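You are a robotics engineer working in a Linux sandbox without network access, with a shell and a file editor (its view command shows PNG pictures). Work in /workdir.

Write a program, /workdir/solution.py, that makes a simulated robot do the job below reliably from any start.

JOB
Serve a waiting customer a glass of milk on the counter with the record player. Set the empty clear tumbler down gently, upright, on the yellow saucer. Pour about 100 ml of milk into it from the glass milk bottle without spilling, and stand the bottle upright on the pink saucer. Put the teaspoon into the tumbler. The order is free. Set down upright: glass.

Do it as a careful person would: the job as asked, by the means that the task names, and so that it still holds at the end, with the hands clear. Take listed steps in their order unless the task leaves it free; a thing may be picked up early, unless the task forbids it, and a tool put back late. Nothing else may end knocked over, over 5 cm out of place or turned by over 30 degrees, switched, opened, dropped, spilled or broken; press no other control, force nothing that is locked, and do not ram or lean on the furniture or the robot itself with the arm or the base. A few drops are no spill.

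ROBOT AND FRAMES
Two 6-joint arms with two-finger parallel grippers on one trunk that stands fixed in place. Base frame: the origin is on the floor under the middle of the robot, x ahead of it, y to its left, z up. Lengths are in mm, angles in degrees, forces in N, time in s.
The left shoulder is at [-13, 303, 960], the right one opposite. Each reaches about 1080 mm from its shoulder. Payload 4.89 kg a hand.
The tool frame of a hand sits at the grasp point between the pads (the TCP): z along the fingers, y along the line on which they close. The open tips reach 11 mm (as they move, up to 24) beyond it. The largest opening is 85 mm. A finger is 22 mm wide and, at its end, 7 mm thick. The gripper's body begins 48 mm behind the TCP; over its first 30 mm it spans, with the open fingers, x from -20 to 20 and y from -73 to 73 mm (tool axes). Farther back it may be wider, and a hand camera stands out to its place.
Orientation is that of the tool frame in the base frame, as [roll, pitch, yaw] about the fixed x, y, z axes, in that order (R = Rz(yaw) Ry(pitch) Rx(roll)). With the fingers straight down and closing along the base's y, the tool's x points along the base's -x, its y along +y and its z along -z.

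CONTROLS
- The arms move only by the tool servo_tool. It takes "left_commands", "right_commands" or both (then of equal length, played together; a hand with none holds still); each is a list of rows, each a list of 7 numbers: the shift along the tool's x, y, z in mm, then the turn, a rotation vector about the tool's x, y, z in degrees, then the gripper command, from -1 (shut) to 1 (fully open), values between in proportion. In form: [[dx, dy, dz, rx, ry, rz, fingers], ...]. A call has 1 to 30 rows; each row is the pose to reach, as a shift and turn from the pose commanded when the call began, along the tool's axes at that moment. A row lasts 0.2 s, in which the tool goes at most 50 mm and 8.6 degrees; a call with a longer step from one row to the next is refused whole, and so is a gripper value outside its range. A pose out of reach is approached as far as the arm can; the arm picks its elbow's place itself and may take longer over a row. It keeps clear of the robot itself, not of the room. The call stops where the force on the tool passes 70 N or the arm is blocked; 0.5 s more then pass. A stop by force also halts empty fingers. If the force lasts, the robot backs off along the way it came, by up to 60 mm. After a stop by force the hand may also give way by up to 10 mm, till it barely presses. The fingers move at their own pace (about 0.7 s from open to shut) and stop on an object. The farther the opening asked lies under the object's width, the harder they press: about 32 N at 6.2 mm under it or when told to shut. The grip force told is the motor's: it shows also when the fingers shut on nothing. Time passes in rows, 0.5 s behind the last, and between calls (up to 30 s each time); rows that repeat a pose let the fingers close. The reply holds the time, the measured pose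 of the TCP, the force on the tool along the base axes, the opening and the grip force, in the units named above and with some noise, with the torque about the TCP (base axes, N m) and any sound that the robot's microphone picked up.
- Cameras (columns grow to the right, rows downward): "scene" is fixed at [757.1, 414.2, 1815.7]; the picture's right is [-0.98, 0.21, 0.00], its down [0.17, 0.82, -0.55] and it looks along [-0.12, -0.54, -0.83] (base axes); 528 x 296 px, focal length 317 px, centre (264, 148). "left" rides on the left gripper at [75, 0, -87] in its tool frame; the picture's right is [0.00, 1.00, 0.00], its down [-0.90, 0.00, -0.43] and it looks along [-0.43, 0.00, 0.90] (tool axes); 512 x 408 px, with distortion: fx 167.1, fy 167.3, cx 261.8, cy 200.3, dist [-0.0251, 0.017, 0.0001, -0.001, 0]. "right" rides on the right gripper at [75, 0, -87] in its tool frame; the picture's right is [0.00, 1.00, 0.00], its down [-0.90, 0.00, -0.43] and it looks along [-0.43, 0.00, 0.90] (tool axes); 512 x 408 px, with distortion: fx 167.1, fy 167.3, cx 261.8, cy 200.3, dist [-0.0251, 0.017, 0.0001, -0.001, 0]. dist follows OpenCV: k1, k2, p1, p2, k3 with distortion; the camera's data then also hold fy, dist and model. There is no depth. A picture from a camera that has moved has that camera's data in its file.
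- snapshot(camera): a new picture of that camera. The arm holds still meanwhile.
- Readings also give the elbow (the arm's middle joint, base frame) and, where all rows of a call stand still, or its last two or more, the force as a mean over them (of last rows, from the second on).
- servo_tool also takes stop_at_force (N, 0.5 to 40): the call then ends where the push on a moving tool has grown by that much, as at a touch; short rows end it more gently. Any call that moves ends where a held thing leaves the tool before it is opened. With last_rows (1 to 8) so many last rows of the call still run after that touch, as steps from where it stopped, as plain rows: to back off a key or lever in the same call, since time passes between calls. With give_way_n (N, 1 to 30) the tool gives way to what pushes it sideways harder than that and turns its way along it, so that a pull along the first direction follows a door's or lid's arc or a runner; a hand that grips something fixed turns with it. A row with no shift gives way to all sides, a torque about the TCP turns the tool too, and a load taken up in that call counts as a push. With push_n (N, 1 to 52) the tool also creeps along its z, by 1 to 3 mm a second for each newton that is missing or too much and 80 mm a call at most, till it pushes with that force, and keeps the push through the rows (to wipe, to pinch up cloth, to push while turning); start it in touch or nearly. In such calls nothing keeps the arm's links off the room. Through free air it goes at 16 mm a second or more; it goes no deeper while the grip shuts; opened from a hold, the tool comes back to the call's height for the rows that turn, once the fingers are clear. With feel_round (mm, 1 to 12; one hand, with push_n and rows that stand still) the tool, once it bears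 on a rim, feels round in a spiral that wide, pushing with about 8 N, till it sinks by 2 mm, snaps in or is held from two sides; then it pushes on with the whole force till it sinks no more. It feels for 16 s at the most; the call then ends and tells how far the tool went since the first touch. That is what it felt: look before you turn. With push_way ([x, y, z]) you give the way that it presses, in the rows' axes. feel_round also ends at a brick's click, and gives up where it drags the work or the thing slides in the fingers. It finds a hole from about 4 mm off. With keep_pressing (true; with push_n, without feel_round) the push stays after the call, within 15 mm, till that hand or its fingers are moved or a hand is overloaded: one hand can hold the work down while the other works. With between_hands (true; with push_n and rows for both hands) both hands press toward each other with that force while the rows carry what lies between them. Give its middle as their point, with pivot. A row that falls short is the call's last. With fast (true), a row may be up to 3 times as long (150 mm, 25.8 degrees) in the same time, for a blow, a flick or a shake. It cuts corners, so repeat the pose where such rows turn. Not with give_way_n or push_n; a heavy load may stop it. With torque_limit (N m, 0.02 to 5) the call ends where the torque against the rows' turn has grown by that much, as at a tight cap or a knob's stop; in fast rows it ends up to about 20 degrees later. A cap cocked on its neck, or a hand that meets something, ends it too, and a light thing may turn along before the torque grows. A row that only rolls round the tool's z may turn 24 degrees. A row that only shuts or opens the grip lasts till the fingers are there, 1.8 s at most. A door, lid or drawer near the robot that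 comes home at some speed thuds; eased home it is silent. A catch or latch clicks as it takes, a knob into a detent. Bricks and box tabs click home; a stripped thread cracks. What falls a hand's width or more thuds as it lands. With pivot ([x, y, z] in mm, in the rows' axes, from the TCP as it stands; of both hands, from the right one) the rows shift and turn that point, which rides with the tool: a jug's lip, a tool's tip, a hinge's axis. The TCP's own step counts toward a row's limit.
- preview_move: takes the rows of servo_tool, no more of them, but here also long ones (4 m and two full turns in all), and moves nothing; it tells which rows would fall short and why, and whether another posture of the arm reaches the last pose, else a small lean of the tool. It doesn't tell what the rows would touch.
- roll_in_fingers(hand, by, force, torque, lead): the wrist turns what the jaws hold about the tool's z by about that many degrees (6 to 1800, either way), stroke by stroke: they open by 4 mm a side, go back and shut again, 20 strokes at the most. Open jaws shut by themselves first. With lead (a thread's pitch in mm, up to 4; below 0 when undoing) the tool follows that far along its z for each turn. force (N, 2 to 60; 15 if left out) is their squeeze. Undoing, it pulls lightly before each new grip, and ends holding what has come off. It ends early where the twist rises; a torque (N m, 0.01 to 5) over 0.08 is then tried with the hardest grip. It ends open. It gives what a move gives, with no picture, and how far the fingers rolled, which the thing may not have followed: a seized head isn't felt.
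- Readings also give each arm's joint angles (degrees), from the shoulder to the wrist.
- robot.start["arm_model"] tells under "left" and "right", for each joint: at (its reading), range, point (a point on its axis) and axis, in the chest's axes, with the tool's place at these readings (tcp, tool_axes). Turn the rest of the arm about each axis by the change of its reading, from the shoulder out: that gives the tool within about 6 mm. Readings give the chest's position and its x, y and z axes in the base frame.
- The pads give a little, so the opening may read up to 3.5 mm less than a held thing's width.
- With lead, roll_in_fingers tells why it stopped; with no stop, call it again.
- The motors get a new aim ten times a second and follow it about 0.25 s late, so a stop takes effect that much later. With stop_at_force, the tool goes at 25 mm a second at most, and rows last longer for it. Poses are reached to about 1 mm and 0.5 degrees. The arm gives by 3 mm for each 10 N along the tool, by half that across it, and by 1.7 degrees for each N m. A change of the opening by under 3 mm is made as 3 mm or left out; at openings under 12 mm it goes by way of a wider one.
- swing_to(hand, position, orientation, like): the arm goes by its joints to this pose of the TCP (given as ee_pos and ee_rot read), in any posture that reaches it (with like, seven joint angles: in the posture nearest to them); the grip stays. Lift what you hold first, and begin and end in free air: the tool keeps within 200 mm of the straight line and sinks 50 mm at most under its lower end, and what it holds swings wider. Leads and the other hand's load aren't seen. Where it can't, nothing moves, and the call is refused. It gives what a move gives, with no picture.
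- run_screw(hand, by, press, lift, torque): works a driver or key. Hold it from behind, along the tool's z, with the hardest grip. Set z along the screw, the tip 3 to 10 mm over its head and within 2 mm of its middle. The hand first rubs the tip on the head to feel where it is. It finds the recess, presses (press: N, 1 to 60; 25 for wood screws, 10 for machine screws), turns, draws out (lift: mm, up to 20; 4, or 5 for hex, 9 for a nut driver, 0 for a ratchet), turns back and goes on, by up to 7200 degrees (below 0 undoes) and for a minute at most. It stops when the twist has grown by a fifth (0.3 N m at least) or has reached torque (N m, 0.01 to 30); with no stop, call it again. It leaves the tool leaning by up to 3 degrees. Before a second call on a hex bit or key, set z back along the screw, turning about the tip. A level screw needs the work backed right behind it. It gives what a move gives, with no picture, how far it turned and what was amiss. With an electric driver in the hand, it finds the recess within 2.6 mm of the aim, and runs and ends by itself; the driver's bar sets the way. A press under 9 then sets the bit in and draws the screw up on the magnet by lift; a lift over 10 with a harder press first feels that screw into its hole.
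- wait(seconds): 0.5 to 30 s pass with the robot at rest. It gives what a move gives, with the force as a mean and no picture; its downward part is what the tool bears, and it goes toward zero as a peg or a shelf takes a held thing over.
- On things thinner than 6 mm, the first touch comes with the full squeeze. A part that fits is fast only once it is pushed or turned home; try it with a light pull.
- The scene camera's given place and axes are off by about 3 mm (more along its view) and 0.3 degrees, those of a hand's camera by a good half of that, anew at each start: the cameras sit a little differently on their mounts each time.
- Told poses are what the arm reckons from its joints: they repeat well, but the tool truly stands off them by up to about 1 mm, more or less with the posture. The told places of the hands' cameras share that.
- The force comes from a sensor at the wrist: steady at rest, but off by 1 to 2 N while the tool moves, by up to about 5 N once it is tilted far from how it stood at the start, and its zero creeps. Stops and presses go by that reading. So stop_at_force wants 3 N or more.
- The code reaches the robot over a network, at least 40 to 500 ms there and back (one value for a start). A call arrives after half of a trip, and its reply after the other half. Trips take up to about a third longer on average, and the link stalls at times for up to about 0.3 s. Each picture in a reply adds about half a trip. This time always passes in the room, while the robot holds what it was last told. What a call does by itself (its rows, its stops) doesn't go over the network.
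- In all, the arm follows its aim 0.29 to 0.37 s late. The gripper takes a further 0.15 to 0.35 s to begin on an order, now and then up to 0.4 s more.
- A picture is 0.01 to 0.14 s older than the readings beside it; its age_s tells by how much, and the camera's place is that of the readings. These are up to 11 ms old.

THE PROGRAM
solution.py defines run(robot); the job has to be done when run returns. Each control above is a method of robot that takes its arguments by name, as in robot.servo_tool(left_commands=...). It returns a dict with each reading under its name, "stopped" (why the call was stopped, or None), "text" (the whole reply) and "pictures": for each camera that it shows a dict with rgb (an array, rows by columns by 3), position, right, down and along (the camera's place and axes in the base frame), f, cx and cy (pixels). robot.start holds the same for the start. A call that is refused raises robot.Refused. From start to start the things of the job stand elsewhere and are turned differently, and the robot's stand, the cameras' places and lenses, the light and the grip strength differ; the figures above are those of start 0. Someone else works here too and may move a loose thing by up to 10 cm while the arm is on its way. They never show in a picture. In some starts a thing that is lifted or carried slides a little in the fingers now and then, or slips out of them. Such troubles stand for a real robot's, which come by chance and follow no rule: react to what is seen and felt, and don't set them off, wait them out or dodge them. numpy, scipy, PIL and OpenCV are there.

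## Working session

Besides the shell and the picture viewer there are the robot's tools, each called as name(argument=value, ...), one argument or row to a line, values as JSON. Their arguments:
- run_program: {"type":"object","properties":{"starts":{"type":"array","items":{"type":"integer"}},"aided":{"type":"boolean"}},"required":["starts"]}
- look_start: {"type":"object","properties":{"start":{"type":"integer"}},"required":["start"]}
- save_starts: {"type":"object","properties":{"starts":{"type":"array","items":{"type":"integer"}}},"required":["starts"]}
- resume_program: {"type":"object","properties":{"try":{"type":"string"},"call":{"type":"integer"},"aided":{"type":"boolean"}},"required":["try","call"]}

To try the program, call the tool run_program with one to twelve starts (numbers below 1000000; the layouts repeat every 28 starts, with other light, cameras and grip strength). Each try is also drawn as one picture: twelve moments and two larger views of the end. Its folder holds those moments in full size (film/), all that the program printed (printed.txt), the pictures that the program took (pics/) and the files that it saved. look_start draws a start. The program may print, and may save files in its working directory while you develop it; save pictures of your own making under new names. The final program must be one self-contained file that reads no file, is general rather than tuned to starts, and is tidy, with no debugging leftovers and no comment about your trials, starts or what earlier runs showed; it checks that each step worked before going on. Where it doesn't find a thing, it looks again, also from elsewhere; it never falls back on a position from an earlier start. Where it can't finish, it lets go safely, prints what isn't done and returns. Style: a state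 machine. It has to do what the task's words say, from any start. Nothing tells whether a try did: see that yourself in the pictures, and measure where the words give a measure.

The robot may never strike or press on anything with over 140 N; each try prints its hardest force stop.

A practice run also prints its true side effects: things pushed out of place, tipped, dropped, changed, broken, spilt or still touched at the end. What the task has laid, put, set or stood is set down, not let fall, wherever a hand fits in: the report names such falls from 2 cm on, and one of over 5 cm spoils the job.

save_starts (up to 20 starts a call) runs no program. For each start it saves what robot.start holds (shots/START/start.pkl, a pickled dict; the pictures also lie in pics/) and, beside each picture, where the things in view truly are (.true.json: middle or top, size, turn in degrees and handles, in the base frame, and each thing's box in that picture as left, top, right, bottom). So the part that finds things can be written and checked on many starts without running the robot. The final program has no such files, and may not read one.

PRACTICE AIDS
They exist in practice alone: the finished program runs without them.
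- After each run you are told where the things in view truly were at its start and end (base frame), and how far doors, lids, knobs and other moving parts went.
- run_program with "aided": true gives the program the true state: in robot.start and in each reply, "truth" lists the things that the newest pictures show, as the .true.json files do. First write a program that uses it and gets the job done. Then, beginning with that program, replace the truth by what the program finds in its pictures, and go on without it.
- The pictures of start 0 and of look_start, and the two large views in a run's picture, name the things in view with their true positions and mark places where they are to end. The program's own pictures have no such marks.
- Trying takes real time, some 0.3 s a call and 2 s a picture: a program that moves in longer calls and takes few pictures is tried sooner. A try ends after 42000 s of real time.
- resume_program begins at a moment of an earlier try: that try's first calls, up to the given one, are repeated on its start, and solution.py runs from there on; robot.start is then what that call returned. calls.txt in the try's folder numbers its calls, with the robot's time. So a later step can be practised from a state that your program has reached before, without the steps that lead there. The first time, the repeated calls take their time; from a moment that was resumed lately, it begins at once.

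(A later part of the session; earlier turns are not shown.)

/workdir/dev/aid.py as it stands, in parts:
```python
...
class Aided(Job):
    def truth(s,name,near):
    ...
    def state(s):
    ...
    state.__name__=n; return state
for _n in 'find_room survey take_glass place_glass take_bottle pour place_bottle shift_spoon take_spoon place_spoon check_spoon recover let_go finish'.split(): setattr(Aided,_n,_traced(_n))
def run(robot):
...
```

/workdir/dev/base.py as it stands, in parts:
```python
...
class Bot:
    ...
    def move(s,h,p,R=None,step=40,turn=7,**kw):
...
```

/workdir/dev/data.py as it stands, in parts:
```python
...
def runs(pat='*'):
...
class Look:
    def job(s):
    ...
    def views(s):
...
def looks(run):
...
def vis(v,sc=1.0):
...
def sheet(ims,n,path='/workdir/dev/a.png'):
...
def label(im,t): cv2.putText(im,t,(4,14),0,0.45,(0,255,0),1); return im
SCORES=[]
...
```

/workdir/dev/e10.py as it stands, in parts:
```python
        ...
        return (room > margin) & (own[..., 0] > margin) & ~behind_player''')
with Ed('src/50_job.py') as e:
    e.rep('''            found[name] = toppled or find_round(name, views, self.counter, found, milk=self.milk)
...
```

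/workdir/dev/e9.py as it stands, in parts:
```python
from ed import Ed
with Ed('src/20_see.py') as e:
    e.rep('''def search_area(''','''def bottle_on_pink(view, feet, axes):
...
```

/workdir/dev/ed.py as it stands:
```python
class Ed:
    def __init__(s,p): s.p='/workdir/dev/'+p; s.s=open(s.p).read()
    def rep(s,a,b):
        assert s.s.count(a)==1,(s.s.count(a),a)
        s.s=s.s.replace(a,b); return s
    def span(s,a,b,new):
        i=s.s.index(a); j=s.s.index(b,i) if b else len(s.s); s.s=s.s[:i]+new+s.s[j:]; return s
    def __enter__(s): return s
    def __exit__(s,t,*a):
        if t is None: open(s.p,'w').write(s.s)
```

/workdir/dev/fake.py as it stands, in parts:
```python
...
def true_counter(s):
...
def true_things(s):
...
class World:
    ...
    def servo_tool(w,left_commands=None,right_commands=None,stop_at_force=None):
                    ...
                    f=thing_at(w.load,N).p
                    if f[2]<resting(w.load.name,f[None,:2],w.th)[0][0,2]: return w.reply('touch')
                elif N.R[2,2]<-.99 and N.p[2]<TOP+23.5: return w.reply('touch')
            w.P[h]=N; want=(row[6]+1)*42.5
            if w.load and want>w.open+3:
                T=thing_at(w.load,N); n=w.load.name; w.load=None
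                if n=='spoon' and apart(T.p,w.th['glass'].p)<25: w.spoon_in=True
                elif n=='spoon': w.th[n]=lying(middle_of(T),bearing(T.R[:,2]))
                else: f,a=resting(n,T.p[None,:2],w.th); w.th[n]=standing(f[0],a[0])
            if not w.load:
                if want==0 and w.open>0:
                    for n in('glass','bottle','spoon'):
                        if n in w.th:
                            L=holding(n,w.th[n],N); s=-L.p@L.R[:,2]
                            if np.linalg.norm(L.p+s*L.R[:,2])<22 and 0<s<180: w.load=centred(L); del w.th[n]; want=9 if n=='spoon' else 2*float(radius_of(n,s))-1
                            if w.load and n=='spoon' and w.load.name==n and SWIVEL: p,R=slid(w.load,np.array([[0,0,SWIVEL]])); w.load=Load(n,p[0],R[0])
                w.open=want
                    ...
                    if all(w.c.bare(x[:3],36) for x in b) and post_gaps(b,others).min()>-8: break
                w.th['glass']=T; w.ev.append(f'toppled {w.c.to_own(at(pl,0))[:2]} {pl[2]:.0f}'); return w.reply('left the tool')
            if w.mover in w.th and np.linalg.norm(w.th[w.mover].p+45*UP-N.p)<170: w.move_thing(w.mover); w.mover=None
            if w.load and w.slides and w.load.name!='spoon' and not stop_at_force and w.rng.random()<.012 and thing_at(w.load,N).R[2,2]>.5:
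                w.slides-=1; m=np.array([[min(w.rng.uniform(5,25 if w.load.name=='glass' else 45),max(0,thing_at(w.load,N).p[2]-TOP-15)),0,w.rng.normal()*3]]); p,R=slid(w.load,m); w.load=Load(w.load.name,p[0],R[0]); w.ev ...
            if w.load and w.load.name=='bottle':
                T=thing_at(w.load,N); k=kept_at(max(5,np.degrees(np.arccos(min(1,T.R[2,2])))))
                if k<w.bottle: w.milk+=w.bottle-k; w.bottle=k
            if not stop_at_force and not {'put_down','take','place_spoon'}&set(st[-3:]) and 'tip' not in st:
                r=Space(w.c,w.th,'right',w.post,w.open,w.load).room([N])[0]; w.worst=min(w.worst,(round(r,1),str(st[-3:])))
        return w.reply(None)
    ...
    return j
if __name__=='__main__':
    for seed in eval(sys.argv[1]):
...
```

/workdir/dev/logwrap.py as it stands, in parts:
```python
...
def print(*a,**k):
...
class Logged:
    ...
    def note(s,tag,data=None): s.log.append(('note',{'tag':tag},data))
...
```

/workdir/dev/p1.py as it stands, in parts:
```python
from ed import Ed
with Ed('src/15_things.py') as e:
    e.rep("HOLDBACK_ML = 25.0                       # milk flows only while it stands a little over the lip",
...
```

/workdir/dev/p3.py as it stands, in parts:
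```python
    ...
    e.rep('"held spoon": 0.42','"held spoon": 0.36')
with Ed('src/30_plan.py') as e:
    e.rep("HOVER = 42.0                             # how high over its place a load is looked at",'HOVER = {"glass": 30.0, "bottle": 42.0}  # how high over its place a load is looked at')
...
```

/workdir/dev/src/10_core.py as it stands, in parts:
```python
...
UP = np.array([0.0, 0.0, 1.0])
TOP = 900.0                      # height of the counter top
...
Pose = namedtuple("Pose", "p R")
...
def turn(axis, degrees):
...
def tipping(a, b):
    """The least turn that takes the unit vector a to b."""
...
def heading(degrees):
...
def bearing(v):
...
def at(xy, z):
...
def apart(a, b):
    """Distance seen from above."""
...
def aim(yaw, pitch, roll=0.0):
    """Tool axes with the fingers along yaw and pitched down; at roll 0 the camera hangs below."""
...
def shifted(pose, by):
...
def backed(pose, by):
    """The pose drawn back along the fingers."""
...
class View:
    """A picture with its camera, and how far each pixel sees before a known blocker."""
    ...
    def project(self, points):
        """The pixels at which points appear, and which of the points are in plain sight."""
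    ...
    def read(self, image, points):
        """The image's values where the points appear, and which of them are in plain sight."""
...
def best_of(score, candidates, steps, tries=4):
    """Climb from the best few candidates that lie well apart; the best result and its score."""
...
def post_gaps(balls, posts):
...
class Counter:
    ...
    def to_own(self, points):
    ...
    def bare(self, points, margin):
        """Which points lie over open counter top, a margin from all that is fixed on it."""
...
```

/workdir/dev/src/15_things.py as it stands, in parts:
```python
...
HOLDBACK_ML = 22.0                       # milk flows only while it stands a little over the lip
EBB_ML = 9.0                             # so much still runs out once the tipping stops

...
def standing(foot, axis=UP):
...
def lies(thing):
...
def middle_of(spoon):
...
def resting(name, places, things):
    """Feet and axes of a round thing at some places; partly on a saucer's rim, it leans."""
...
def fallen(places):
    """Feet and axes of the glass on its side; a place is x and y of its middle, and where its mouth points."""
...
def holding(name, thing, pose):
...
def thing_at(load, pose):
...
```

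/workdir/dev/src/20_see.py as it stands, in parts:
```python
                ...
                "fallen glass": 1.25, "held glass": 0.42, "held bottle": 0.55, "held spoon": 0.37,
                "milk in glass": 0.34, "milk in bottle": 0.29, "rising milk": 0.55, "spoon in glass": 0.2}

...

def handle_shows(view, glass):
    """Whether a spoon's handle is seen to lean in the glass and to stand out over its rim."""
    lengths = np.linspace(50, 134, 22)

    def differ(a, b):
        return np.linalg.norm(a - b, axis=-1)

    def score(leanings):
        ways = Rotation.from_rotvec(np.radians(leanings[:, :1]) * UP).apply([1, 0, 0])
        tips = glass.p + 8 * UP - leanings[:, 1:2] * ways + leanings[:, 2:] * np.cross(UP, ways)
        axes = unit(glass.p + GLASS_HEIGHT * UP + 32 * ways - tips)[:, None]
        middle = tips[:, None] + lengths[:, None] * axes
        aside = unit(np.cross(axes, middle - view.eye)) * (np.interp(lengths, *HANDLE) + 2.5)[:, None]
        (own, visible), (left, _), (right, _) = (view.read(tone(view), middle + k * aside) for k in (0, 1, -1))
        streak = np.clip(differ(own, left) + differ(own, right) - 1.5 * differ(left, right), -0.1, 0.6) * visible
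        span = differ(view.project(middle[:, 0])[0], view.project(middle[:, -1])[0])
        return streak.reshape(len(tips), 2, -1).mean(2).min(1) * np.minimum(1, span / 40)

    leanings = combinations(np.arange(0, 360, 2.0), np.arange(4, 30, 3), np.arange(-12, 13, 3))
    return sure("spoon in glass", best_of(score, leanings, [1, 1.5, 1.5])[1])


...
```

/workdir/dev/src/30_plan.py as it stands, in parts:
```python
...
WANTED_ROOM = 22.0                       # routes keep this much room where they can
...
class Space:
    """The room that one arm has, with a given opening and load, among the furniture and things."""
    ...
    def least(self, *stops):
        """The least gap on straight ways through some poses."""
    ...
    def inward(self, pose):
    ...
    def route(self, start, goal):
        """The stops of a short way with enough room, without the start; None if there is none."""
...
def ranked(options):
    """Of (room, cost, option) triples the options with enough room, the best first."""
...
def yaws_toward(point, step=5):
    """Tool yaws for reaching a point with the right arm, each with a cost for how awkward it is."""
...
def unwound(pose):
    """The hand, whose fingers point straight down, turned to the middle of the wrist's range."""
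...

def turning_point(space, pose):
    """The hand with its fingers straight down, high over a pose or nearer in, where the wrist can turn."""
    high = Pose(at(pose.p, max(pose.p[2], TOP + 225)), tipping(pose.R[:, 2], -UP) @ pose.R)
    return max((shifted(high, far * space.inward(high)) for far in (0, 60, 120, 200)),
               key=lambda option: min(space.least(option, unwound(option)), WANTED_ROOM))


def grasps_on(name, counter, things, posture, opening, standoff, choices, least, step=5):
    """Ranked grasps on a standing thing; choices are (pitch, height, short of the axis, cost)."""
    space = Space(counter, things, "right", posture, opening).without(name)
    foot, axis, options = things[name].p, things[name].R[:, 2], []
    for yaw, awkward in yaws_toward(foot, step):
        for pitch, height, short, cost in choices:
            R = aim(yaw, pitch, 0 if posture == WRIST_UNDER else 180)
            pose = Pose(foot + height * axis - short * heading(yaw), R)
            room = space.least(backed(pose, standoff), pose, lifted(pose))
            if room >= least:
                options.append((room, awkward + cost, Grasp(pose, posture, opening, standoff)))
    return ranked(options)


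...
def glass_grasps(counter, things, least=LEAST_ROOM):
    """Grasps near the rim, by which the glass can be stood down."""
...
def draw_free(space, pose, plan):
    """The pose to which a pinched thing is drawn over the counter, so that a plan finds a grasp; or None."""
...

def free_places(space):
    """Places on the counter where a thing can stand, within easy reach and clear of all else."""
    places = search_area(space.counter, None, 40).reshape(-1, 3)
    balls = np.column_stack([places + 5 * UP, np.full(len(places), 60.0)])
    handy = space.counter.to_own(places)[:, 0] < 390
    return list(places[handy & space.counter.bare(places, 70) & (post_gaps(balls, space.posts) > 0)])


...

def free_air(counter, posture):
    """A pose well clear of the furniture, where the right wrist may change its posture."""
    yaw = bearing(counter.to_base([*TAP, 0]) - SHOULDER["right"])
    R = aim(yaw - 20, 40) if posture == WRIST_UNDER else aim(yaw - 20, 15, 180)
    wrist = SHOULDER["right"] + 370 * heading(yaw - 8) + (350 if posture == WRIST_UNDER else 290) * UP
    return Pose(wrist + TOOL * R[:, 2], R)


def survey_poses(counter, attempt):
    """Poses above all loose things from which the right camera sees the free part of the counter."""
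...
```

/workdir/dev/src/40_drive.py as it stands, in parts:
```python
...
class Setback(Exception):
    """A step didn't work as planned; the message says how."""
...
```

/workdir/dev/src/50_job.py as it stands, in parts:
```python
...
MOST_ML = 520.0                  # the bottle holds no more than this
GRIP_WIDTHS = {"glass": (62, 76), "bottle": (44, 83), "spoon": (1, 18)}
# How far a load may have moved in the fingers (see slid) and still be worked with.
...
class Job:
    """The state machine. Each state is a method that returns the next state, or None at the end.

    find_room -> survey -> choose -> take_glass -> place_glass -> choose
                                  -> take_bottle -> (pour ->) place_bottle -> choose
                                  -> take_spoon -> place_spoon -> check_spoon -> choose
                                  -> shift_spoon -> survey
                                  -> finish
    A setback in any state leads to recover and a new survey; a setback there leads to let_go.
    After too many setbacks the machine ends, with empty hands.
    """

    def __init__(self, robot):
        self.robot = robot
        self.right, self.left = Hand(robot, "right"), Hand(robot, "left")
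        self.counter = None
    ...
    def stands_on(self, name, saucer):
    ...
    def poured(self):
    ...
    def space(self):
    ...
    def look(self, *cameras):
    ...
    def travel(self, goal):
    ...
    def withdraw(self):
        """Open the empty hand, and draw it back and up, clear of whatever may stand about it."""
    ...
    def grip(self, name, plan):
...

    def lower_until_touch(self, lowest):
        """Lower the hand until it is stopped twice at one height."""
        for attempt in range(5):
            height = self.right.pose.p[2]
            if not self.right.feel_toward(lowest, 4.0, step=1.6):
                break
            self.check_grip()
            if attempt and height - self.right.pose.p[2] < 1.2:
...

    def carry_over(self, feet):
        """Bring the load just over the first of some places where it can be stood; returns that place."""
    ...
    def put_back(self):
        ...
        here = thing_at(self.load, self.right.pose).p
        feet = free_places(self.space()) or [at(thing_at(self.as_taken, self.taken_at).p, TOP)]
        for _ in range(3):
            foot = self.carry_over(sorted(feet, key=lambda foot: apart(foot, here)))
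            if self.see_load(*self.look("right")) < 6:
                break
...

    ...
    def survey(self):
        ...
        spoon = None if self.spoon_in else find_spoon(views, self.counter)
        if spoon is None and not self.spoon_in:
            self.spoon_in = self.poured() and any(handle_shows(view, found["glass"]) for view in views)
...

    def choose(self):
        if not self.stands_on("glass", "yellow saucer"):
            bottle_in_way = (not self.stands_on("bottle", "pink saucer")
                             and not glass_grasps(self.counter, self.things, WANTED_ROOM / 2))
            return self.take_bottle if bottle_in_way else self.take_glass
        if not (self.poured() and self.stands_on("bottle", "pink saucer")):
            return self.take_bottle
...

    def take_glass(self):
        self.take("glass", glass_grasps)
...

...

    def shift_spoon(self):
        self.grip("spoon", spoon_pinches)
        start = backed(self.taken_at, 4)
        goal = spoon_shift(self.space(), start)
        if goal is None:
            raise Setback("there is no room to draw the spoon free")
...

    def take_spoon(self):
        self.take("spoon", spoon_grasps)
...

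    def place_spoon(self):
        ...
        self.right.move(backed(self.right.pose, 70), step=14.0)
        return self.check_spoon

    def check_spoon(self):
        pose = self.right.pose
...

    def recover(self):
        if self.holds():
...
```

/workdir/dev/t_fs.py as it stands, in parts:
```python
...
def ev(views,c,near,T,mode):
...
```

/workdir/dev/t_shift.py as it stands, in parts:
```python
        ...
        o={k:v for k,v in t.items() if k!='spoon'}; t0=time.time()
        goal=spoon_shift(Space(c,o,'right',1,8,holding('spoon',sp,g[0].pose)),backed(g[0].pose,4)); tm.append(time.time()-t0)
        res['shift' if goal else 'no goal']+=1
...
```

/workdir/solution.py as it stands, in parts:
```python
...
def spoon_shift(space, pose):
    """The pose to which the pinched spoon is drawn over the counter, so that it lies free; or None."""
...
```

```bash
cd /workdir/dev; export OMP_NUM_THREADS=1 OPENBLAS_NUM_THREADS=1
cat > e1.py <<'EOF'
from ed import Ed
with Ed('src/50_job.py') as e:
    e.rep('''"glass": (62, 76)''','''"glass": (58, 76)''')
    e.rep('''                                  -> shift_spoon -> survey
''','''                                  -> shift_glass or shift_spoon -> survey
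''')
    e.rep('''    def lower_until_touch(self, lowest):''','''    def draw_along(self, name, pinches, plan):
        """Pinch a lying thing and draw it, just clear of the counter, to where a plan finds a grasp."""
        self.grip(name, pinches)
        start = shifted(self.taken_at, 4 * UP)
        goal, self.load = draw_free(self.space(), start, plan), None
        if goal is None:
            raise Setback(f"there is no room to draw the {name} free")
        self.right.move(start, goal, shifted(goal, -2 * UP), step=6.0, swing=4.0)
        self.withdraw()

    def lower_until_touch(self, lowest):''')
    e.span('''    def shift_spoon(self):''','''    def take_spoon(self):''','''    def shift_spoon(self):
        self.draw_along("spoon", spoon_pinches, spoon_grasps)
        return self.survey

''')
    e.rep('''            bottle_in_way = (not self.stands_on("bottle", "pink saucer")
                             and not glass_grasps(self.counter, self.things, WANTED_ROOM / 2))
            return self.take_bottle if bottle_in_way else self.take_glass
''','''            if glass_grasps(self.counter, self.things, WANTED_ROOM / 2):
                return self.take_glass
            if not self.stands_on("bottle", "pink saucer"):
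                return self.take_bottle
            hemmed_in = lies(self.things["glass"]) and not glass_grasps(self.counter, self.things)
            return self.shift_glass if hemmed_in else self.take_glass
''')
    e.rep('''    def take_glass(self):''','''    def shift_glass(self):
        self.draw_along("glass", glass_pinches, glass_grasps)
        return self.survey

    def take_glass(self):''')
with Ed('aid.py') as e: e.rep('survey take_glass','survey shift_glass take_glass')
with Ed('fake.py') as e:
    e.rep('''                else: f,a=resting(n,T.p''','''                elif lies(T): pl=np.r_[(T.p+45.25*T.R[:,2])[:2],bearing(T.R[:,2])]; w.th[n]=Pose(fallen(pl[None])[0][0],aim(pl[2],-3.2)); w.ev.append(f'laid {w.c.to_own(at(pl,0))[:2]} {pl[2]:.0f}')
                else: f,a=resting(n,T.p''')
    e.rep("{'put_down','take','place_spoon'}","{'put_down','take','place_spoon','draw_along'}")
with Ed('t_shift.py') as e: e.rep("spoon_shift(Space(c,o,'right',1,8,holding('spoon',sp,g[0].pose)),backed(g[0].pose,4))","draw_free(Space(c,o,'right',1,8,holding('spoon',sp,g[0].pose)),backed(g[0].pose,4),spoon_grasps)")
EOF
python e1.py; (timeout 550 python t_shift.py > o_shift.txt 2>&1 &) ; TOPPLE=1 timeout 550 python fake.py "[1]" "range(0,14)"; cat o_shift.txt
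```

```text
0 1 OK  t234 p61 cpu5 ml 100 16.8 | glass / place_glass: a move was stopped: left the tool / neck / glass / body / pour 23/1 hid 0.08 / spoon | moved glass [-99.8  -1.2] toppled [ 353.5 -291.8] 300
1 1 FAIL t187 p83 cpu3 ml 0 27.9 | glass / place_glass: a move was stopped: left the tool / neck / shift_glass: there is no room to grasp the glass / shift_glass: there is no room to grasp the glass / shift_glass: there is no room to grasp the glass / shift_glass: there is no room to grasp the glass / shift_glass: there is no room to grasp the glass / shift_glass: there is no room to grasp the glass / shift_glass: there is no room to grasp the glass / shift_glass: there is no room to grasp the glass / shift_glass: there is no room to grasp the glass / shift_glass: there is no room to grasp the glass / shift_glass: there is no room to grasp the glass / Not done: the tumbler isn't on the yellow saucer; only 0 ml of milk are poured; the teaspoon isn't in the tumbler | moved glass [-46.2  59.8] toppled [ 448.  -141.3] 302
2 1 OK  t236 p62 cpu4 ml 100 (np.float64(-0.8), "['carry_over', 'travel', 'move']") | glass / place_glass: a move was stopped: left the tool / glass / neck / body / pour 17/1 hid 0.00 / spoon | moved bottle [ 77.7 -43.4] toppled [ 284.4 -170.6] 105 slide bottle [0. 0. 2.] in ['take', 'grip', 'set_opening'] slide bottle [24.4  0.  -1.6] in ['carry_over', 'travel', 'move']
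3 1 OK  t314 p101 cpu4 ml 100 18.8 | glass / place_glass: a move was stopped: left the tool / glass / body / pour 19/1 hid 0.04 / pour 19/1 hid 0.04 / pour 19/1 hid 0.00 / spoon | toppled [ 376.  -192.7] 146 moved pink saucer [23.2 84.2]
4 1 OK  t261 p65 cpu4 ml 100 20.0 | glass / place_glass: a move was stopped: left the tool / neck / glass / body / pour 13/1 hid 0.00 / spoon | toppled [ 376.8 -322.3] 297 laid [ 364.3 -300.7] -63
5 1 OK  t321 p72 cpu5 ml 100 7.9 | glass / place_glass: a move was stopped: left the tool / glass / body / pour: the bottle has slid in the fingers / body / pour 10/-1 hid 0.00 / pour: the bottle has slid in the fingers / body / pour 11/-1 hid 0.00 / spoon | toppled [ 346.8 -328.8] 230 slide bottle [29.   0.  -1.4] in ['face_glass', 'travel', 'move'] slide bottle [19.5  0.   3.3] in ['tip', 'tilt_to', 'move']
6 1 OK  t322 p91 cpu5 ml 100 (np.float64(-7.1), "['grip', 'line_up', 'set_opening']") | glass / place_glass: a move was stopped: left the tool / glass / body / pour 24/1 hid 0.00 / pour 24/1 hid 0.00 / pour: the bottle has slid in the fingers / body / pour 24/1 hid 0.00 / spoon | toppled [ 320.9 -319.6] 117 moved bottle [-25.4 -68.3] slide bottle [25.6  0.   0.2] in ['tip', 'tilt_to', 'move'] slide bottle [14.8  0.   4.8] in ['tip', 'tilt_to', 'move']
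7 1 OK  t267 p67 cpu4 ml 100 19.4 | glass / place_glass: a move was stopped: left the tool / neck / glass / body / pour 14/1 hid 0.08 / spoon | toppled [ 286.4 -345.4] 39 laid [ 239.4 -328.3] 39 moved spoon [-5.4 89.4]
8 1 OK  t363 p102 cpu7 ml 100 (np.float64(-0.1), "['face_glass', 'travel', 'move']") | glass / place_glass: a move was stopped: left the tool / neck / glass / body / pour 12/1 hid 0.08 / pour: the bottle has slid in the fingers / body / pour 12/1 hid 0.04 / spoon | toppled [ 288.5 -356.8] 40 UNREACHABLE ['take', 'grip', 'feel_toward', '<genexpr>'] UNREACHABLE ['<lambda>', 'take', 'grip', 'set_opening'] laid [ 250.2 -324.6] 40
9 1 OK  t252 p66 cpu4 ml 100 12.8 | glass / place_glass: a move was stopped: left the tool / neck / glass / body / pour 12/-1 hid 0.00 / spoon | toppled [ 232.  -241.4] 25 laid [ 260.3 -245.2] 55
10 1 OK  t205 p52 cpu4 ml 100 12.8 | glass / place_glass: a move was stopped: left the tool / glass / body / pour 19/1 hid 0.00 / spoon | moved bottle [ 37.1 -65.6] toppled [ 264.6 -232.9] 258
11 1 OK  t310 p82 cpu7 ml 100 6.1 | glass / place_glass: a move was stopped: left the tool / neck / place_bottle: the bottle isn't in the middle of the pink saucer / neck / glass / body / pour 26/1 hid 0.00 / spoon | toppled [ 488.  -303.9] 40 moved pink saucer [ 34.3 -67.2] laid [ 421.2 -278.4] 100
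12 1 OK  t231 p59 cpu3 ml 100 13.9 | glass / place_glass: a move was stopped: left the tool / neck / glass / body / pour 11/1 hid 0.00 / spoon | toppled [ 243.4 -346. ] 175
13 1 OK  t335 p109 cpu4 ml 100 20.9 | glass / place_glass: a move was stopped: left the tool / glass / body / pour 16/1 hid 0.00 / pour 16/1 hid 0.00 / pour 16/1 hid 0.04 / pour 16/1 hid 0.00 / spoon | toppled [ 217.8 -332. ] 74 moved pink saucer [-57.9 -20.6]
Counter({'direct': 330, 'shift': 56, 'no pinch': 5, 'no goal': 1}) 1.1067845821380615
1 np [ 205.9 -209.6] yaw 170 dist to saucer [102.   77.   68.1  79.4]
5 np [ 157.8 -368. ] yaw 3 dist to saucer [147.1 133.5 130.9 139.4]
15 ng [  19.9 -109.6] yaw 100 dist to saucer [91.5 65.2 57.5 72.9]
16 np [ 154.6 -104.3] yaw -31 dist to saucer [105.2  73.3  54.1  58.6]
18 np [ 178.4 -224.8] yaw 147 dist to saucer [98.6 72.  62.1 74.1]
23 np [ 26.1 -91.8] yaw -1 dist to saucer [100.   70.3  55.8  65.2]
```

```bash
cd /workdir/dev; export OMP_NUM_THREADS=1 OPENBLAS_NUM_THREADS=1
python t_edge.py; cat ../runs/018_start61/printed.txt; tail -42 ../runs/018_start61/calls.txt | cut -c1-200
```

```text
0 glass len  610 off   0 minx   72 maxh  78 | bottle len 1246 off 398 minx   12 maxh 160 | spoon len  690 off  71 minx   14 maxh 207 ys [  72. -115.]
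1 glass len  373 off   0 minx  198 maxh  78 | bottle len 1424 off   0 minx   97 maxh 122 | spoon len  620 off   0 minx   17 maxh 207 ys [ 197. -139.]
2 glass len  293 off   0 minx   82 maxh  78 | bottle len 1489 off 502 minx  -47 maxh 125 | spoon len  644 off  80 minx   -6 maxh 207 ys [  83. -159.]
3 glass len  459 off   0 minx   82 maxh  78 | bottle len 1524 off 509 minx  -43 maxh 127 | spoon len  652 off   0 minx   57 maxh 207 ys [  84. -103.]
4 glass len  268 off   0 minx   83 maxh  78 | bottle len 2464 off 952 minx  -30 maxh 118 | spoon len  742 off 169 minx  -23 maxh 207 ys [  84. -213.]
5 glass len  307 off   0 minx  162 maxh  78 | bottle len 1358 off 224 minx    2 maxh 149 | spoon len  635 off  50 minx  -39 maxh 207 ys [ 163. -237.]
6 glass len  288 off   0 minx  121 maxh  78 | bottle len 1320 off 189 minx  -18 maxh 122 | spoon len  575 off   0 minx   99 maxh 207 ys [ 120. -120.]
7 glass len  299 off   0 minx  243 maxh  78 | bottle len 1182 off   0 minx   93 maxh 121 | spoon len  621 off   0 minx   48 maxh 207 ys [ 242. -156.]
8 glass len  258 off   0 minx  198 maxh  78 | bottle len 1989 off   0 minx   43 maxh 124 | spoon len  623 off   0 minx   55 maxh 207 ys [ 226. -186.]
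9 glass len  221 off   0 minx  102 maxh  78 | bottle len 1210 off 272 minx  -33 maxh 138 | spoon len  566 off  13 minx   18 maxh 207 ys [ 104. -238.]
10 glass len  283 off   0 minx  116 maxh  78 | bottle len 1290 off 374 minx   -8 maxh 118 | spoon len  603 off  39 minx   -7 maxh 207 ys [ 116. -142.]
11 glass len  502 off   0 minx   89 maxh  78 | bottle len 1333 off 426 minx  -18 maxh 126 | spoon len  619 off   0 minx   58 maxh 207 ys [  88. -106.]
12 glass len  273 off   0 minx  159 maxh  78 | bottle len  978 off   0 minx   59 maxh 125 | spoon len  668 off  16 minx   -5 maxh 207 ys [ 196. -148.]
13 glass len  307 off   0 minx  115 maxh  85 | bottle len 1263 off   0 minx   31 maxh 119 | spoon len  659 off 247 minx  -32 maxh 207 ys [ 173. -150.]
14 glass len  668 off   0 minx   28 maxh 208 | bottle len 1268 off 428 minx  -52 maxh 119 | spoon len  673 off   0 minx   56 maxh 207 ys [  80. -119.]
15 glass len  430 off   0 minx   72 maxh  78 | bottle len 1169 off 422 minx  -47 maxh 120 | spoon len  617 off   0 minx   54 maxh 207 ys [ 73. -83.]
16 glass len  359 off   0 minx  159 maxh  78 | bottle len 2134 off  40 minx   18 maxh 121 | spoon len  603 off  19 minx   -0 maxh 207 ys [ 158. -168.]
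17 glass len  291 off   0 minx  110 maxh  78 | bottle len 1515 off 420 minx  -21 maxh 119 | spoon len  790 off   0 minx   26 maxh 207 ys [ 110. -165.]
18 glass len  414 off   0 minx  193 maxh  78 | bottle len 1329 off   0 minx   84 maxh 124 | spoon len  591 off   0 minx  158 maxh 207 ys [ 194. -161.]
19 glass len  332 off   0 minx  100 maxh  78 | bottle len 1318 off 282 minx  -22 maxh 123 | spoon len  645 off   0 minx   67 maxh 207 ys [  99. -118.]
20 glass len  395 off   0 minx  212 maxh  78 | bottle len 1384 off   0 minx   42 maxh 138 | spoon len  690 off  35 minx  -13 maxh 207 ys [ 212.2 -149.4]
21 glass len  313 off   0 minx  223 maxh  78 | bottle len 1254 off   0 minx   65 maxh 119 | spoon len  723 off  37 minx  -17 maxh 207 ys [ 276. -165.]
22 glass len  234 off   0 minx  214 maxh  78 | bottle len  724 off   0 minx   82 maxh 124 | spoon len  630 off  31 minx  -16 maxh 207 ys [ 215. -302.]
23 glass len  334 off   0 minx   53 maxh  78 | bottle len 1426 off 498 minx -116 maxh 120 | spoon len  593 off  71 minx   -8 maxh 207 ys [  53. -148.]
24 glass len  273 off   0 minx   80 maxh  78 | bottle len 1341 off 438 minx  -46 maxh 124 | spoon len  656 off  56 minx   13 maxh 207 ys [  80. -112.]
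25 glass len  328 off   0 minx  135 maxh  78 | bottle len 1302 off 214 minx  -22 maxh 126 | spoon len  630 off  37 minx   -7 maxh 207 ys [ 135. -102.]
26 glass len  295 off   0 minx   93 maxh  78 | bottle len 2053 off 419 minx  -18 maxh 123 | spoon len  641 off   0 minx   45 maxh 207 ys [  95. -133.]
27 glass len  344 off   0 minx  121 maxh  78 | bottle len 1285 off 307 minx  -47 maxh 120 | spoon len  679 off 262 minx  -21 maxh 207 ys [120. -71.]
place_spoon: a move was stopped: stopped in row 1 (right hand): the held thing left the tool; the commanded pose is now the measured one
Served, with 107 ml of milk.
89 152.9 s servo_tool
90 159.5 s servo_tool
91 160.7 s servo_tool
92 162.0 s servo_tool
93 164.0 s servo_tool
94 164.1 s snapshot
95 164.3 s snapshot
96 164.5 s snapshot
97 168.9 s servo_tool
98 173.3 s swing_to
99 175.1 s servo_tool
100 177.7 s servo_tool
101 183.5 s servo_tool
102 185.1 s servo_tool
103 185.2 s snapshot
104 186.7 s servo_tool
105 186.8 s snapshot
106 188.4 s servo_tool
107 190.4 s servo_tool
108 193.9 s servo_tool
109 195.5 s servo_tool
110 197.3 s servo_tool
111 200.1 s servo_tool
112 205.9 s servo_tool
113 206.0 s snapshot
114 207.8 s servo_tool
115 209.3 s servo_tool
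116 211.3 s servo_tool
117 212.5 s servo_tool
118 214.5 s servo_tool
119 216.3 s servo_tool
120 216.4 s snapshot
121 218.7 s servo_tool
122 218.8 s snapshot
123 220.8 s servo_tool
124 220.9 s snapshot
125 223.0 s servo_tool
126 223.1 s snapshot
127 223.3 s snapshot
128 223.5 s snapshot
129 241.9 s servo_tool
130 243.1 s servo_tool
```

```bash
cd /workdir/dev; export OMP_NUM_THREADS=1 OPENBLAS_NUM_THREADS=1
cat > t_x.py <<'EOF'
import sys; sys.argv=['x']
exec(open('fake.py').read().replace("if __name__=='__main__':","if 0:"))
for s in range(28):
    c=true_counter(s); th=true_things(s); sp=th['spoon']
    print(s,'spoon mid',c.to_own(middle_of(sp))[:2],'grip',c.to_own(sp.p+114*sp.R[:,2])[:2],'ys',c.to_own(th['yellow saucer'].p)[:2],'ps',c.to_own(th['pink saucer'].p)[:2],'glass',c.to_own(th['glass'].p)[:2],'bottle',c.to_own(th['bottle'].p)[:2])
EOF
python t_x.py
```

```text
0 spoon mid [  52. -351.] grip [  66.3 -392.6] ys [  72. -115.] ps [126.  53.] glass [ 443. -305.] bottle [ 216. -214.]
1 spoon mid [ 112. -265.] grip [  68.4 -271.1] ys [ 197. -139.] ps [100.  72.] glass [ 409. -317.] bottle [ 524. -319.]
2 spoon mid [  60. -344.] grip [  46.4 -385.8] ys [  83. -159.] ps [100.  59.] glass [ 286. -212.] bottle [ 410. -158.]
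3 spoon mid [ 189. -312.] grip [ 189.8 -268. ] ys [  84. -103.] ps [69. 66.] glass [ 385. -318.] bottle [ 531. -210.]
4 spoon mid [  36. -494.] grip [  26.9 -537. ] ys [  84. -213.] ps [96. 41.] glass [ 273. -207.] bottle [ 460. -198.]
5 spoon mid [  54. -393.] grip [  12.9 -377.2] ys [ 163. -237.] ps [96. 50.] glass [ 367. -327.] bottle [ 506. -336.]
6 spoon mid [ 141. -262.] grip [ 162.3 -223.5] ys [ 120. -120.] ps [87. 37.] glass [ 249. -241.] bottle [ 488. -259.]
7 spoon mid [  75. -184.] grip [  99.6 -220.5] ys [ 242. -156.] ps [ 94. 100.] glass [ 307. -331.] bottle [ 414. -209.]
8 spoon mid [  77. -316.] grip [ 107.  -348.2] ys [ 226. -186.] ps [92. 72.] glass [ 206. -325.] bottle [480. -64.]
9 spoon mid [  69. -415.] grip [  69.8 -371. ] ys [ 104. -238.] ps [118.  31.] glass [ 243. -228.] bottle [ 423. -241.]
10 spoon mid [  63. -348.] grip [  45.1 -307.8] ys [ 116. -142.] ps [102.  60.] glass [ 295. -210.] bottle [ 415. -249.]
11 spoon mid [  95. -259.] grip [ 110.  -300.3] ys [  88. -106.] ps [83. 96.] glass [ 438. -298.] bottle [ 287. -140.]
12 spoon mid [  60. -370.] grip [  47.1 -327.9] ys [ 196. -148.] ps [ 58. -96.] glass [ 167. -298.] bottle [ 410. -222.]
13 spoon mid [  21. -187.] grip [  16.4 -143.2] ys [ 173. -150.] ps [139. 106.] glass [ 123. -335.] bottle [ 372. -315.]
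14 spoon mid [ 121. -336.] grip [ 164.  -345.1] ys [  80. -119.] ps [70. 75.] glass [ 375. -181.] bottle [ 268. -149.]
15 spoon mid [ 126. -296.] grip [ 136.6 -253.3] ys [ 73. -83.] ps [77. 82.] glass [ 269. -336.] bottle [ 250. -189.]
16 spoon mid [  36. -266.] grip [  51.8 -307.1] ys [ 158. -168.] ps [77. 63.] glass [ 378. -323.] bottle [ 489. -332.]
17 spoon mid [  55. -507.] grip [  75.7 -545.8] ys [ 110. -165.] ps [93. 39.] glass [ 276. -262.] bottle [431. -90.]
18 spoon mid [ 275. -301.] grip [ 241.3 -272.7] ys [ 194. -161.] ps [87. 58.] glass [ 479. -301.] bottle [ 370. -173.]
19 spoon mid [ 126. -294.] grip [ 123.7 -337.9] ys [  99. -118.] ps [110.  41.] glass [ 277. -262.] bottle [ 393. -177.]
20 spoon mid [  51.6 -219.4] grip [  21.6 -187.2] ys [ 212.2 -149.4] ps [101.9 113.7] glass [ 454.  -304.9] bottle [437.  -80.1]
21 spoon mid [  58. -208.] grip [  33.4 -171.5] ys [ 276. -165.] ps [ 66. 104.] glass [ 233. -358.] bottle [ 524. -315.]
22 spoon mid [  54. -425.] grip [  36.1 -384.8] ys [ 215. -302.] ps [95. 54.] glass [ 370. -290.] bottle [ 161. -129.]
23 spoon mid [  59. -359.] grip [  43.2 -317.9] ys [  53. -148.] ps [84. 27.] glass [ 233. -285.] bottle [ 408. -157.]
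24 spoon mid [  73. -390.] grip [  65.4 -346.7] ys [  80. -112.] ps [65. 79.] glass [ 170. -247.] bottle [ 397. -155.]
25 spoon mid [  55. -335.] grip [  44.4 -292.3] ys [ 135. -102.] ps [87. 66.] glass [ 205. -306.] bottle [ 440. -177.]
26 spoon mid [  55. -346.] grip [  98.8 -350.6] ys [  95. -133.] ps [99. 76.] glass [ 313. -122.] bottle [ 420. -151.]
27 spoon mid [  29. -364.] grip [  30.5 -320. ] ys [120. -71.] ps [ 58. 110.] glass [ 267. -253.] bottle [ 408. -170.]
```

```bash
cd /workdir/dev; export OMP_NUM_THREADS=1 OPENBLAS_NUM_THREADS=1
cat > t_h.py <<'EOF'
from data import *
K=int(sys.argv[1])
for r in [r for r in runs() if int(r[:3])>=12][K::2]:
    ls=looks(r); o=[]
    for i,l in enumerate(ls):
        st=l.state[0]
        if st in('check_spoon','pour','face_with_spoon') and 'glass' in l.note['things']:
            g=Pose(*l.note['things']['glass']); v=l.views()[0]; handle_shows(v,g); P=l.job().right.pose
            o.append('%s %.2f'%(st[:5],SCORES[-1])+(' rel %s pitch %.0f'%((turn(UP,-bearing(P.R[:,2]))@(P.p-g.p)).round(0),-np.degrees(np.arcsin(P.R[2,2]))) if st=='check_spoon' else ''))
    print(r,' | '.join(o),flush=True)
EOF
(timeout 560 python t_h.py 0 > o0.txt 2>&1 &); timeout 560 python t_h.py 1 > o1.txt 2>&1; sleep 5; cat o0.txt o1.txt
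```

```text
012_13 pour 0.14 | check 0.39 rel [-55.  -0. 139.] pitch 20
012_19 pour 0.12 | check 0.45 rel [-53.   0. 140.] pitch 20
012_21 pour 0.14 | check 0.40 rel [-53.  -1. 147.] pitch 20
012_25 pour 0.08 | check 0.51 rel [-54.  -1. 139.] pitch 20
012_27 pour 0.10 | check 0.53 rel [-56.  -0. 143.] pitch 20
014_0 pour 0.08 | face_ 0.17 | check 0.53 rel [-52.   0. 146.] pitch 20
014_17 pour 0.09 | face_ 0.16 | check 0.42 rel [-52.  -1. 148.] pitch 20
014_2 pour 0.11 | face_ 0.17 | check 0.32 rel [-53.   0. 144.] pitch 20
014_24 pour 0.08 | face_ 0.18 | check 0.56 rel [-53.   0. 144.] pitch 20
015_31 pour 0.05 | face_ 0.12 | face_ 0.16 | face_ 0.14 | face_ 0.13 | face_ 0.14 | face_ 0.17 | face_ 0.15 | check 0.27 rel [-58.  -1. 139.] pitch 20
015_34 pour 0.04 | face_ 0.21 | check 0.58 rel [-52.   0. 138.] pitch 20
015_36 pour 0.13 | face_ 0.20 | check 0.48 rel [-50.   0. 149.] pitch 20
015_38 pour 0.11 | face_ 0.24 | check 0.30 rel [-52.   0. 138.] pitch 20
015_40 pour 0.14 | face_ 0.15 | check 0.28 rel [-51.   0. 143.] pitch 20
015_48 pour 0.07 | face_ 0.18 | check 0.28 rel [-54.  -1. 139.] pitch 20
016_39 
012_15 pour 0.07 | check 0.54 rel [-57.  -1. 144.] pitch 20
012_20 pour 0.10 | check 0.37 rel [-55.  -1. 141.] pitch 20
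012_23 pour 0.05 | check 0.42 rel [-56.  -1. 146.] pitch 20
012_26 pour 0.12 | check 0.35 rel [-53.  -1. 145.] pitch 20
013_8 
014_16 pour 0.08 | face_ 0.17 | check 0.25 rel [-49.  -1. 143.] pitch 20
014_18 pour 0.13 | face_ 0.13 | face_ 0.21 | check 0.22 rel [-58.  -0. 140.] pitch 20
014_22 pour 0.10 | face_ 0.15 | check 0.28 rel [-52.   1. 136.] pitch 20
014_3 pour 0.14 | face_ 0.17 | check 0.52 rel [-53.   0. 141.] pitch 20
015_33 pour 0.09 | face_ 0.18 | check 0.37 rel [-54.  -1. 134.] pitch 20
015_35 pour 0.16 | face_ 0.19 | check 0.36 rel [-51.  -0. 148.] pitch 20
015_37 pour 0.10 | face_ 0.18 | check 0.45 rel [-56.  -0. 137.] pitch 20
015_39 pour 0.10
015_42 pour 0.06 | face_ 0.13 | face_ 0.13 | check 0.42 rel [-65.   0. 150.] pitch 20
015_50 pour 0.17 | face_ 0.18 | check 0.43 rel [-54.   0. 143.] pitch 20
017_39 face_ 0.14 | check 0.38 rel [-59.   0. 148.] pitch 20
```

```bash
cd /workdir/dev; export OMP_NUM_THREADS=1 OPENBLAS_NUM_THREADS=1
cat > t_h2.py <<'EOF'
from data import *
D=[]
for r in [r for r in runs() if int(r[:3])>=10]:
    for i,l in enumerate(looks(r)):
        st=l.state[0]
        if st in('check_spoon','pour','face_with_spoon') and 'glass' in l.note['things']:
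            v=l.views()[0]; v.rgb=v.rgb.astype(np.uint8); v.free=v.free.astype(np.float16); D.append((r,st,l.note['things']['glass'],v.__dict__,l.truth.get('spoon')))
pickle.dump(D,open('handle.pkl','wb')); print(len(D))
EOF
python t_h2.py
cat > t_h3.py <<'EOF'
from data import *
def load():
    out=[]
    for r,st,g,d,t in pickle.load(open('handle.pkl','rb')):
        v=View.__new__(View); v.__dict__=d; v.rgb=v.rgb.astype(np.float32); v.free=v.free.astype(np.float32); out.append((r,st,Pose(*g),v,t))
    return out
def crop(v,g,t,sc=2):
    im=vis(v,sc); u=(v.project(g.p[None]+75*UP)[0][0]*sc).astype(int); im=np.pad(im,((300,300),(300,300),(0,0)))[u[1]+100:u[1]+500,u[0]+170:u[0]+430]; return label(im[::-1,::-1].copy(),t)
if __name__=='__main__':
    sheet([crop(v,g,r) for r,st,g,v,t in load() if st=='check_spoon' and r in '014_18 014_16 015_31 015_40 015_48 014_22 015_38 014_2 012_26 015_35 015_34 014_24'.split()],6)
EOF
python t_h3.py
```

```text
105
```

View /workdir/dev/a.png

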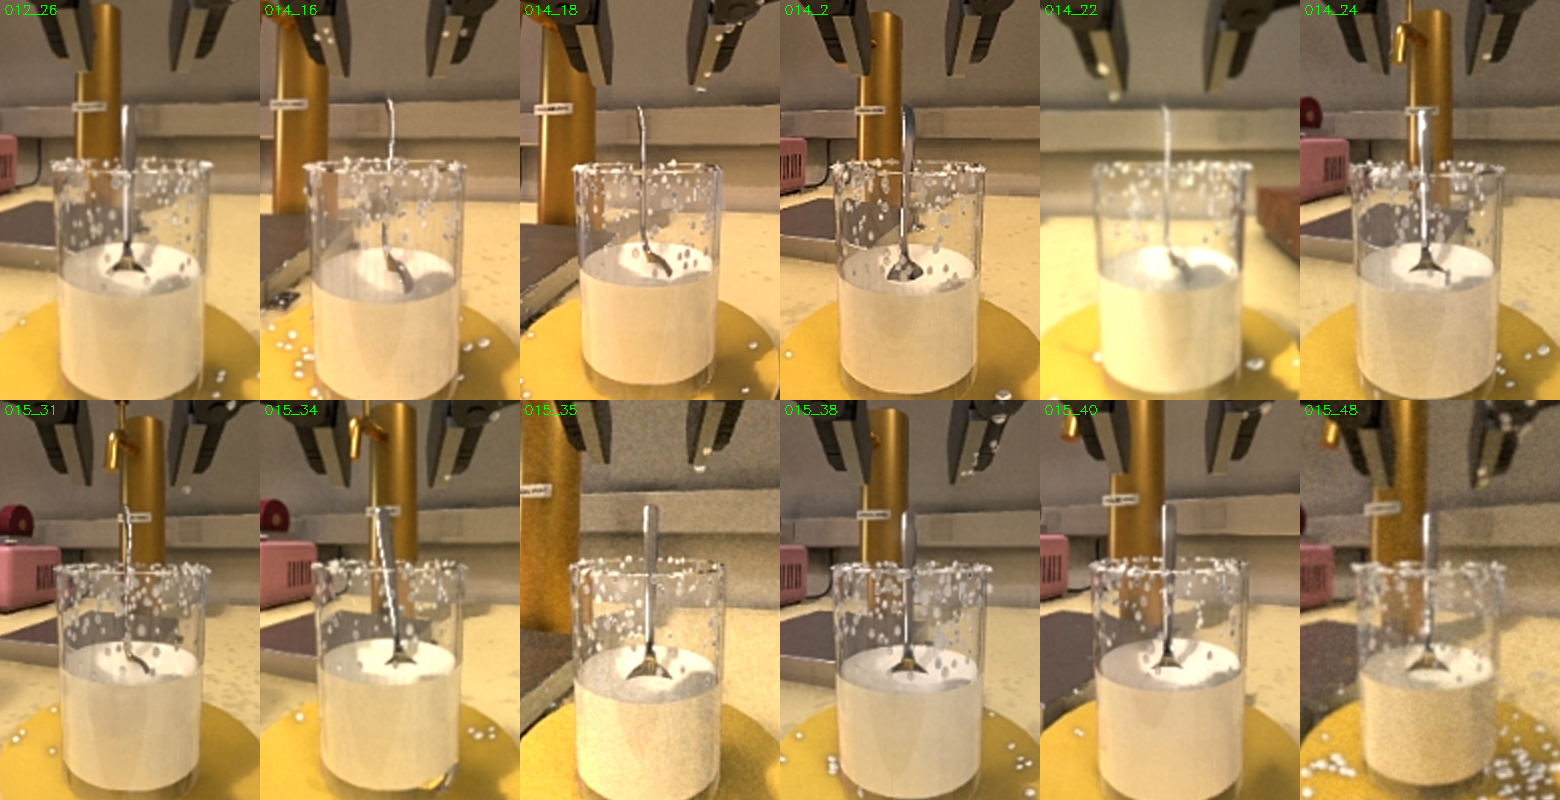

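```bash
cd /workdir/dev; export OMP_NUM_THREADS=1 OPENBLAS_NUM_THREADS=1
cat > e2.py <<'EOF'
from ed import Ed
with Ed('src/20_see.py') as e:
    e.rep('"spoon in glass": 0.2}','"spoon in glass": 0.27}')
    e.rep('def handle_shows(view, glass):','def handle_shows(view, glass, share=1.0):')
    e.rep('best_of(score, leanings, [1, 1.5, 1.5])[1])','best_of(score, leanings, [1, 1.5, 1.5])[1], share)')
with Ed('src/15_things.py') as e:
    e.rep('EBB_ML = 9.0                     #','EBB_ML = 14.0                    #')
with Ed('src/30_plan.py') as e:
    e.span('def turning_point(space, pose):','def grasps_on(','''def turning_point(space, pose):
    """The hand with its fingers straight down, high near a pose, where the wrist can turn.

    A load is kept well over free counter, from where it can be picked up again.
    """
    high = Pose(at(pose.p, max(pose.p[2], TOP + 225)), tipping(pose.R[:, 2], -UP) @ pose.R)
    places = free_places(space, pose.p + 90 * heading(space.counter.yaw))[:3] if space.load else []
    places += [high.p + far * space.inward(high) for far in (0, 60, 120, 200)]
    return max((Pose(at(place, high.p[2]), high.R) for place in places),
               key=lambda option: min(space.least(option, unwound(option)), WANTED_ROOM))


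''')
    e.rep('''def free_places(space):
    """Places on the counter where a thing can stand, within easy reach and clear of all else."""''','''def free_places(space, near):
    """Places on the counter within easy reach and clear of all else, the nearest to a point first."""''')
    e.rep('''    return list(places[handy & space.counter.bare(places, 70) & (post_gaps(balls, space.posts) > 0)])
''','''    clear = space.counter.bare(places, 70) & (post_gaps(balls, space.posts) > 0)
    return sorted(places[handy & clear], key=partial(apart, near))
''')
    e.rep('''def free_air(counter, posture):''','''def close_viewpoints(space, glass):
    """Ranked poses, well apart, from which the empty hand's camera sees into the glass from close by."""
    poses = [(backed(Pose(glass.p + 122 * UP, aim(yaw, 20)), 90), awkward)
             for yaw, awkward in yaws_toward(glass.p, 30)]
    return ranked((space.least(pose), awkward, pose) for pose, awkward in poses)


def free_air(counter, posture):''')
with Ed('src/50_job.py') as e:
    e.rep('''        feet = free_places(self.space()) or [at(thing_at(self.as_taken, self.taken_at).p, TOP)]
        for _ in range(3):
            foot = self.carry_over(sorted(feet, key=lambda foot: apart(foot, here)))
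''','''        feet = free_places(self.space(), here) or [at(thing_at(self.as_taken, self.taken_at).p, TOP)]
        for _ in range(3):
            foot = self.carry_over(feet)
''')
    e.span('''        if spoon is None and not self.spoon_in:''','''    def choose(self):''','''        if spoon is None and not self.poured():
            raise Setback("the spoon isn't seen")
        self.things["spoon"] = spoon or standing(found["glass"].p)
        return self.choose if spoon or self.spoon_in else self.check_spoon

''')
    e.span('''        return self.check_spoon

    def check_spoon(self):''','''    def recover(self):''','''        self.spoon_in = handle_shows(*self.look("right"), self.things["glass"], share=0.75)
        return self.choose if self.spoon_in else self.check_spoon

    def check_spoon(self):
        for pose in close_viewpoints(self.space(), self.things["glass"])[:3]:
            self.travel(pose)
            self.spoon_in = handle_shows(*self.look("right"), self.things["glass"])
            if self.spoon_in:
                return self.choose
        raise Setback("the spoon isn't seen in the glass")

''')
    e.rep("place_spoon -> check_spoon -> choose","place_spoon -> (check_spoon ->) choose")
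EOF
python e2.py
cat > t_x.py <<'EOF'
import sys; sys.argv=['x']
exec(open('fake.py').read().replace("if __name__=='__main__':","if 0:"))
for s in range(28):
    c=true_counter(s); th=true_things(s); th['glass']=th['spoon']=standing(at(th['yellow saucer'].p,905)); th['bottle']=standing(at(th['pink saucer'].p,907)); o=[]
    for op in (30,85):
        sp=Space(c,th,'right',1,op); P=survey_poses(c,0)[-1]
        for v in close_viewpoints(sp,th['glass'])[:3]: o.append('%.0f/%.0f/%s'%(bearing(v.R[:,2]),sp.least(v),len(sp.route(P,v) or []))); P=v
        o.append('|')
    print(s,*o)
EOF
python t_x.py & python t_edge.py | sed 's/.*| spoon/spoon/' > o0.txt; wait; cat o0.txt
```

```text
spoon len  690 off  71 minx   14 maxh 207 ys [  72. -115.]
spoon len  620 off   0 minx   17 maxh 207 ys [ 197. -139.]
spoon len  644 off  80 minx   -6 maxh 207 ys [  83. -159.]
spoon len  652 off   0 minx   57 maxh 207 ys [  84. -103.]
spoon len  742 off 169 minx  -23 maxh 207 ys [  84. -213.]
spoon len  635 off  50 minx  -39 maxh 207 ys [ 163. -237.]
spoon len  575 off   0 minx   99 maxh 207 ys [ 120. -120.]
spoon len  621 off   0 minx   48 maxh 207 ys [ 242. -156.]
spoon len  623 off   0 minx   55 maxh 207 ys [ 226. -186.]
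spoon len  566 off  13 minx   18 maxh 207 ys [ 104. -238.]
spoon len  603 off  39 minx   -7 maxh 207 ys [ 116. -142.]
spoon len  619 off   0 minx   58 maxh 207 ys [  88. -106.]
spoon len  668 off  16 minx   -5 maxh 207 ys [ 196. -148.]
spoon len  659 off 247 minx  -32 maxh 207 ys [ 173. -150.]
spoon len  673 off   0 minx   56 maxh 207 ys [  80. -119.]
spoon len  617 off   0 minx   54 maxh 207 ys [ 73. -83.]
spoon len  603 off  19 minx   -0 maxh 207 ys [ 158. -168.]
spoon len  790 off   0 minx   26 maxh 207 ys [ 110. -165.]
spoon len  591 off   0 minx  158 maxh 207 ys [ 194. -161.]
spoon len  645 off   0 minx   67 maxh 207 ys [  99. -118.]
spoon len  690 off  35 minx  -13 maxh 207 ys [ 212.2 -149.4]
spoon len  723 off  37 minx  -17 maxh 207 ys [ 276. -165.]
spoon len  630 off  31 minx  -16 maxh 207 ys [ 215. -302.]
spoon len  593 off  71 minx   -8 maxh 207 ys [  53. -148.]
spoon len  656 off  56 minx   13 maxh 207 ys [  80. -112.]
spoon len  630 off  37 minx   -7 maxh 207 ys [ 135. -102.]
spoon len  641 off   0 minx   45 maxh 207 ys [  95. -133.]
spoon len  679 off 262 minx  -21 maxh 207 ys [120. -71.]Traceback (most recent call last):
  File "/workdir/dev/e2.py", line 7, in <module>
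    e.rep('EBB_ML = 9.0                     #','EBB_ML = 14.0                    #')
    ~~~~~^^^^^^^^^^^^^^^^^^^^^^^^^^^^^^^^^^^^^^^^^^^^^^^^^^^^^^^^^^^^^^^^^^^^^^^^^^^
  File "/workdir/dev/ed.py", line 4, in rep
    assert s.s.count(a)==1,(s.s.count(a),a)
           ^^^^^^^^^^^^^^^
AssertionError: (0, 'EBB_ML = 9.0                     #')
Traceback (most recent call last):
  File "/workdir/dev/t_x.py", line 7, in <module>
    for v in close_viewpoints(sp,th['glass'])[:3]: o.append('%.0f/%.0f/%s'%(bearing(v.R[:,2]),sp.least(v),len(sp.route(P,v) or []))); P=v
             ^^^^^^^^^^^^^^^^
NameError: name 'close_viewpoints' is not defined. Did you mean: 'level_viewpoints'?
```

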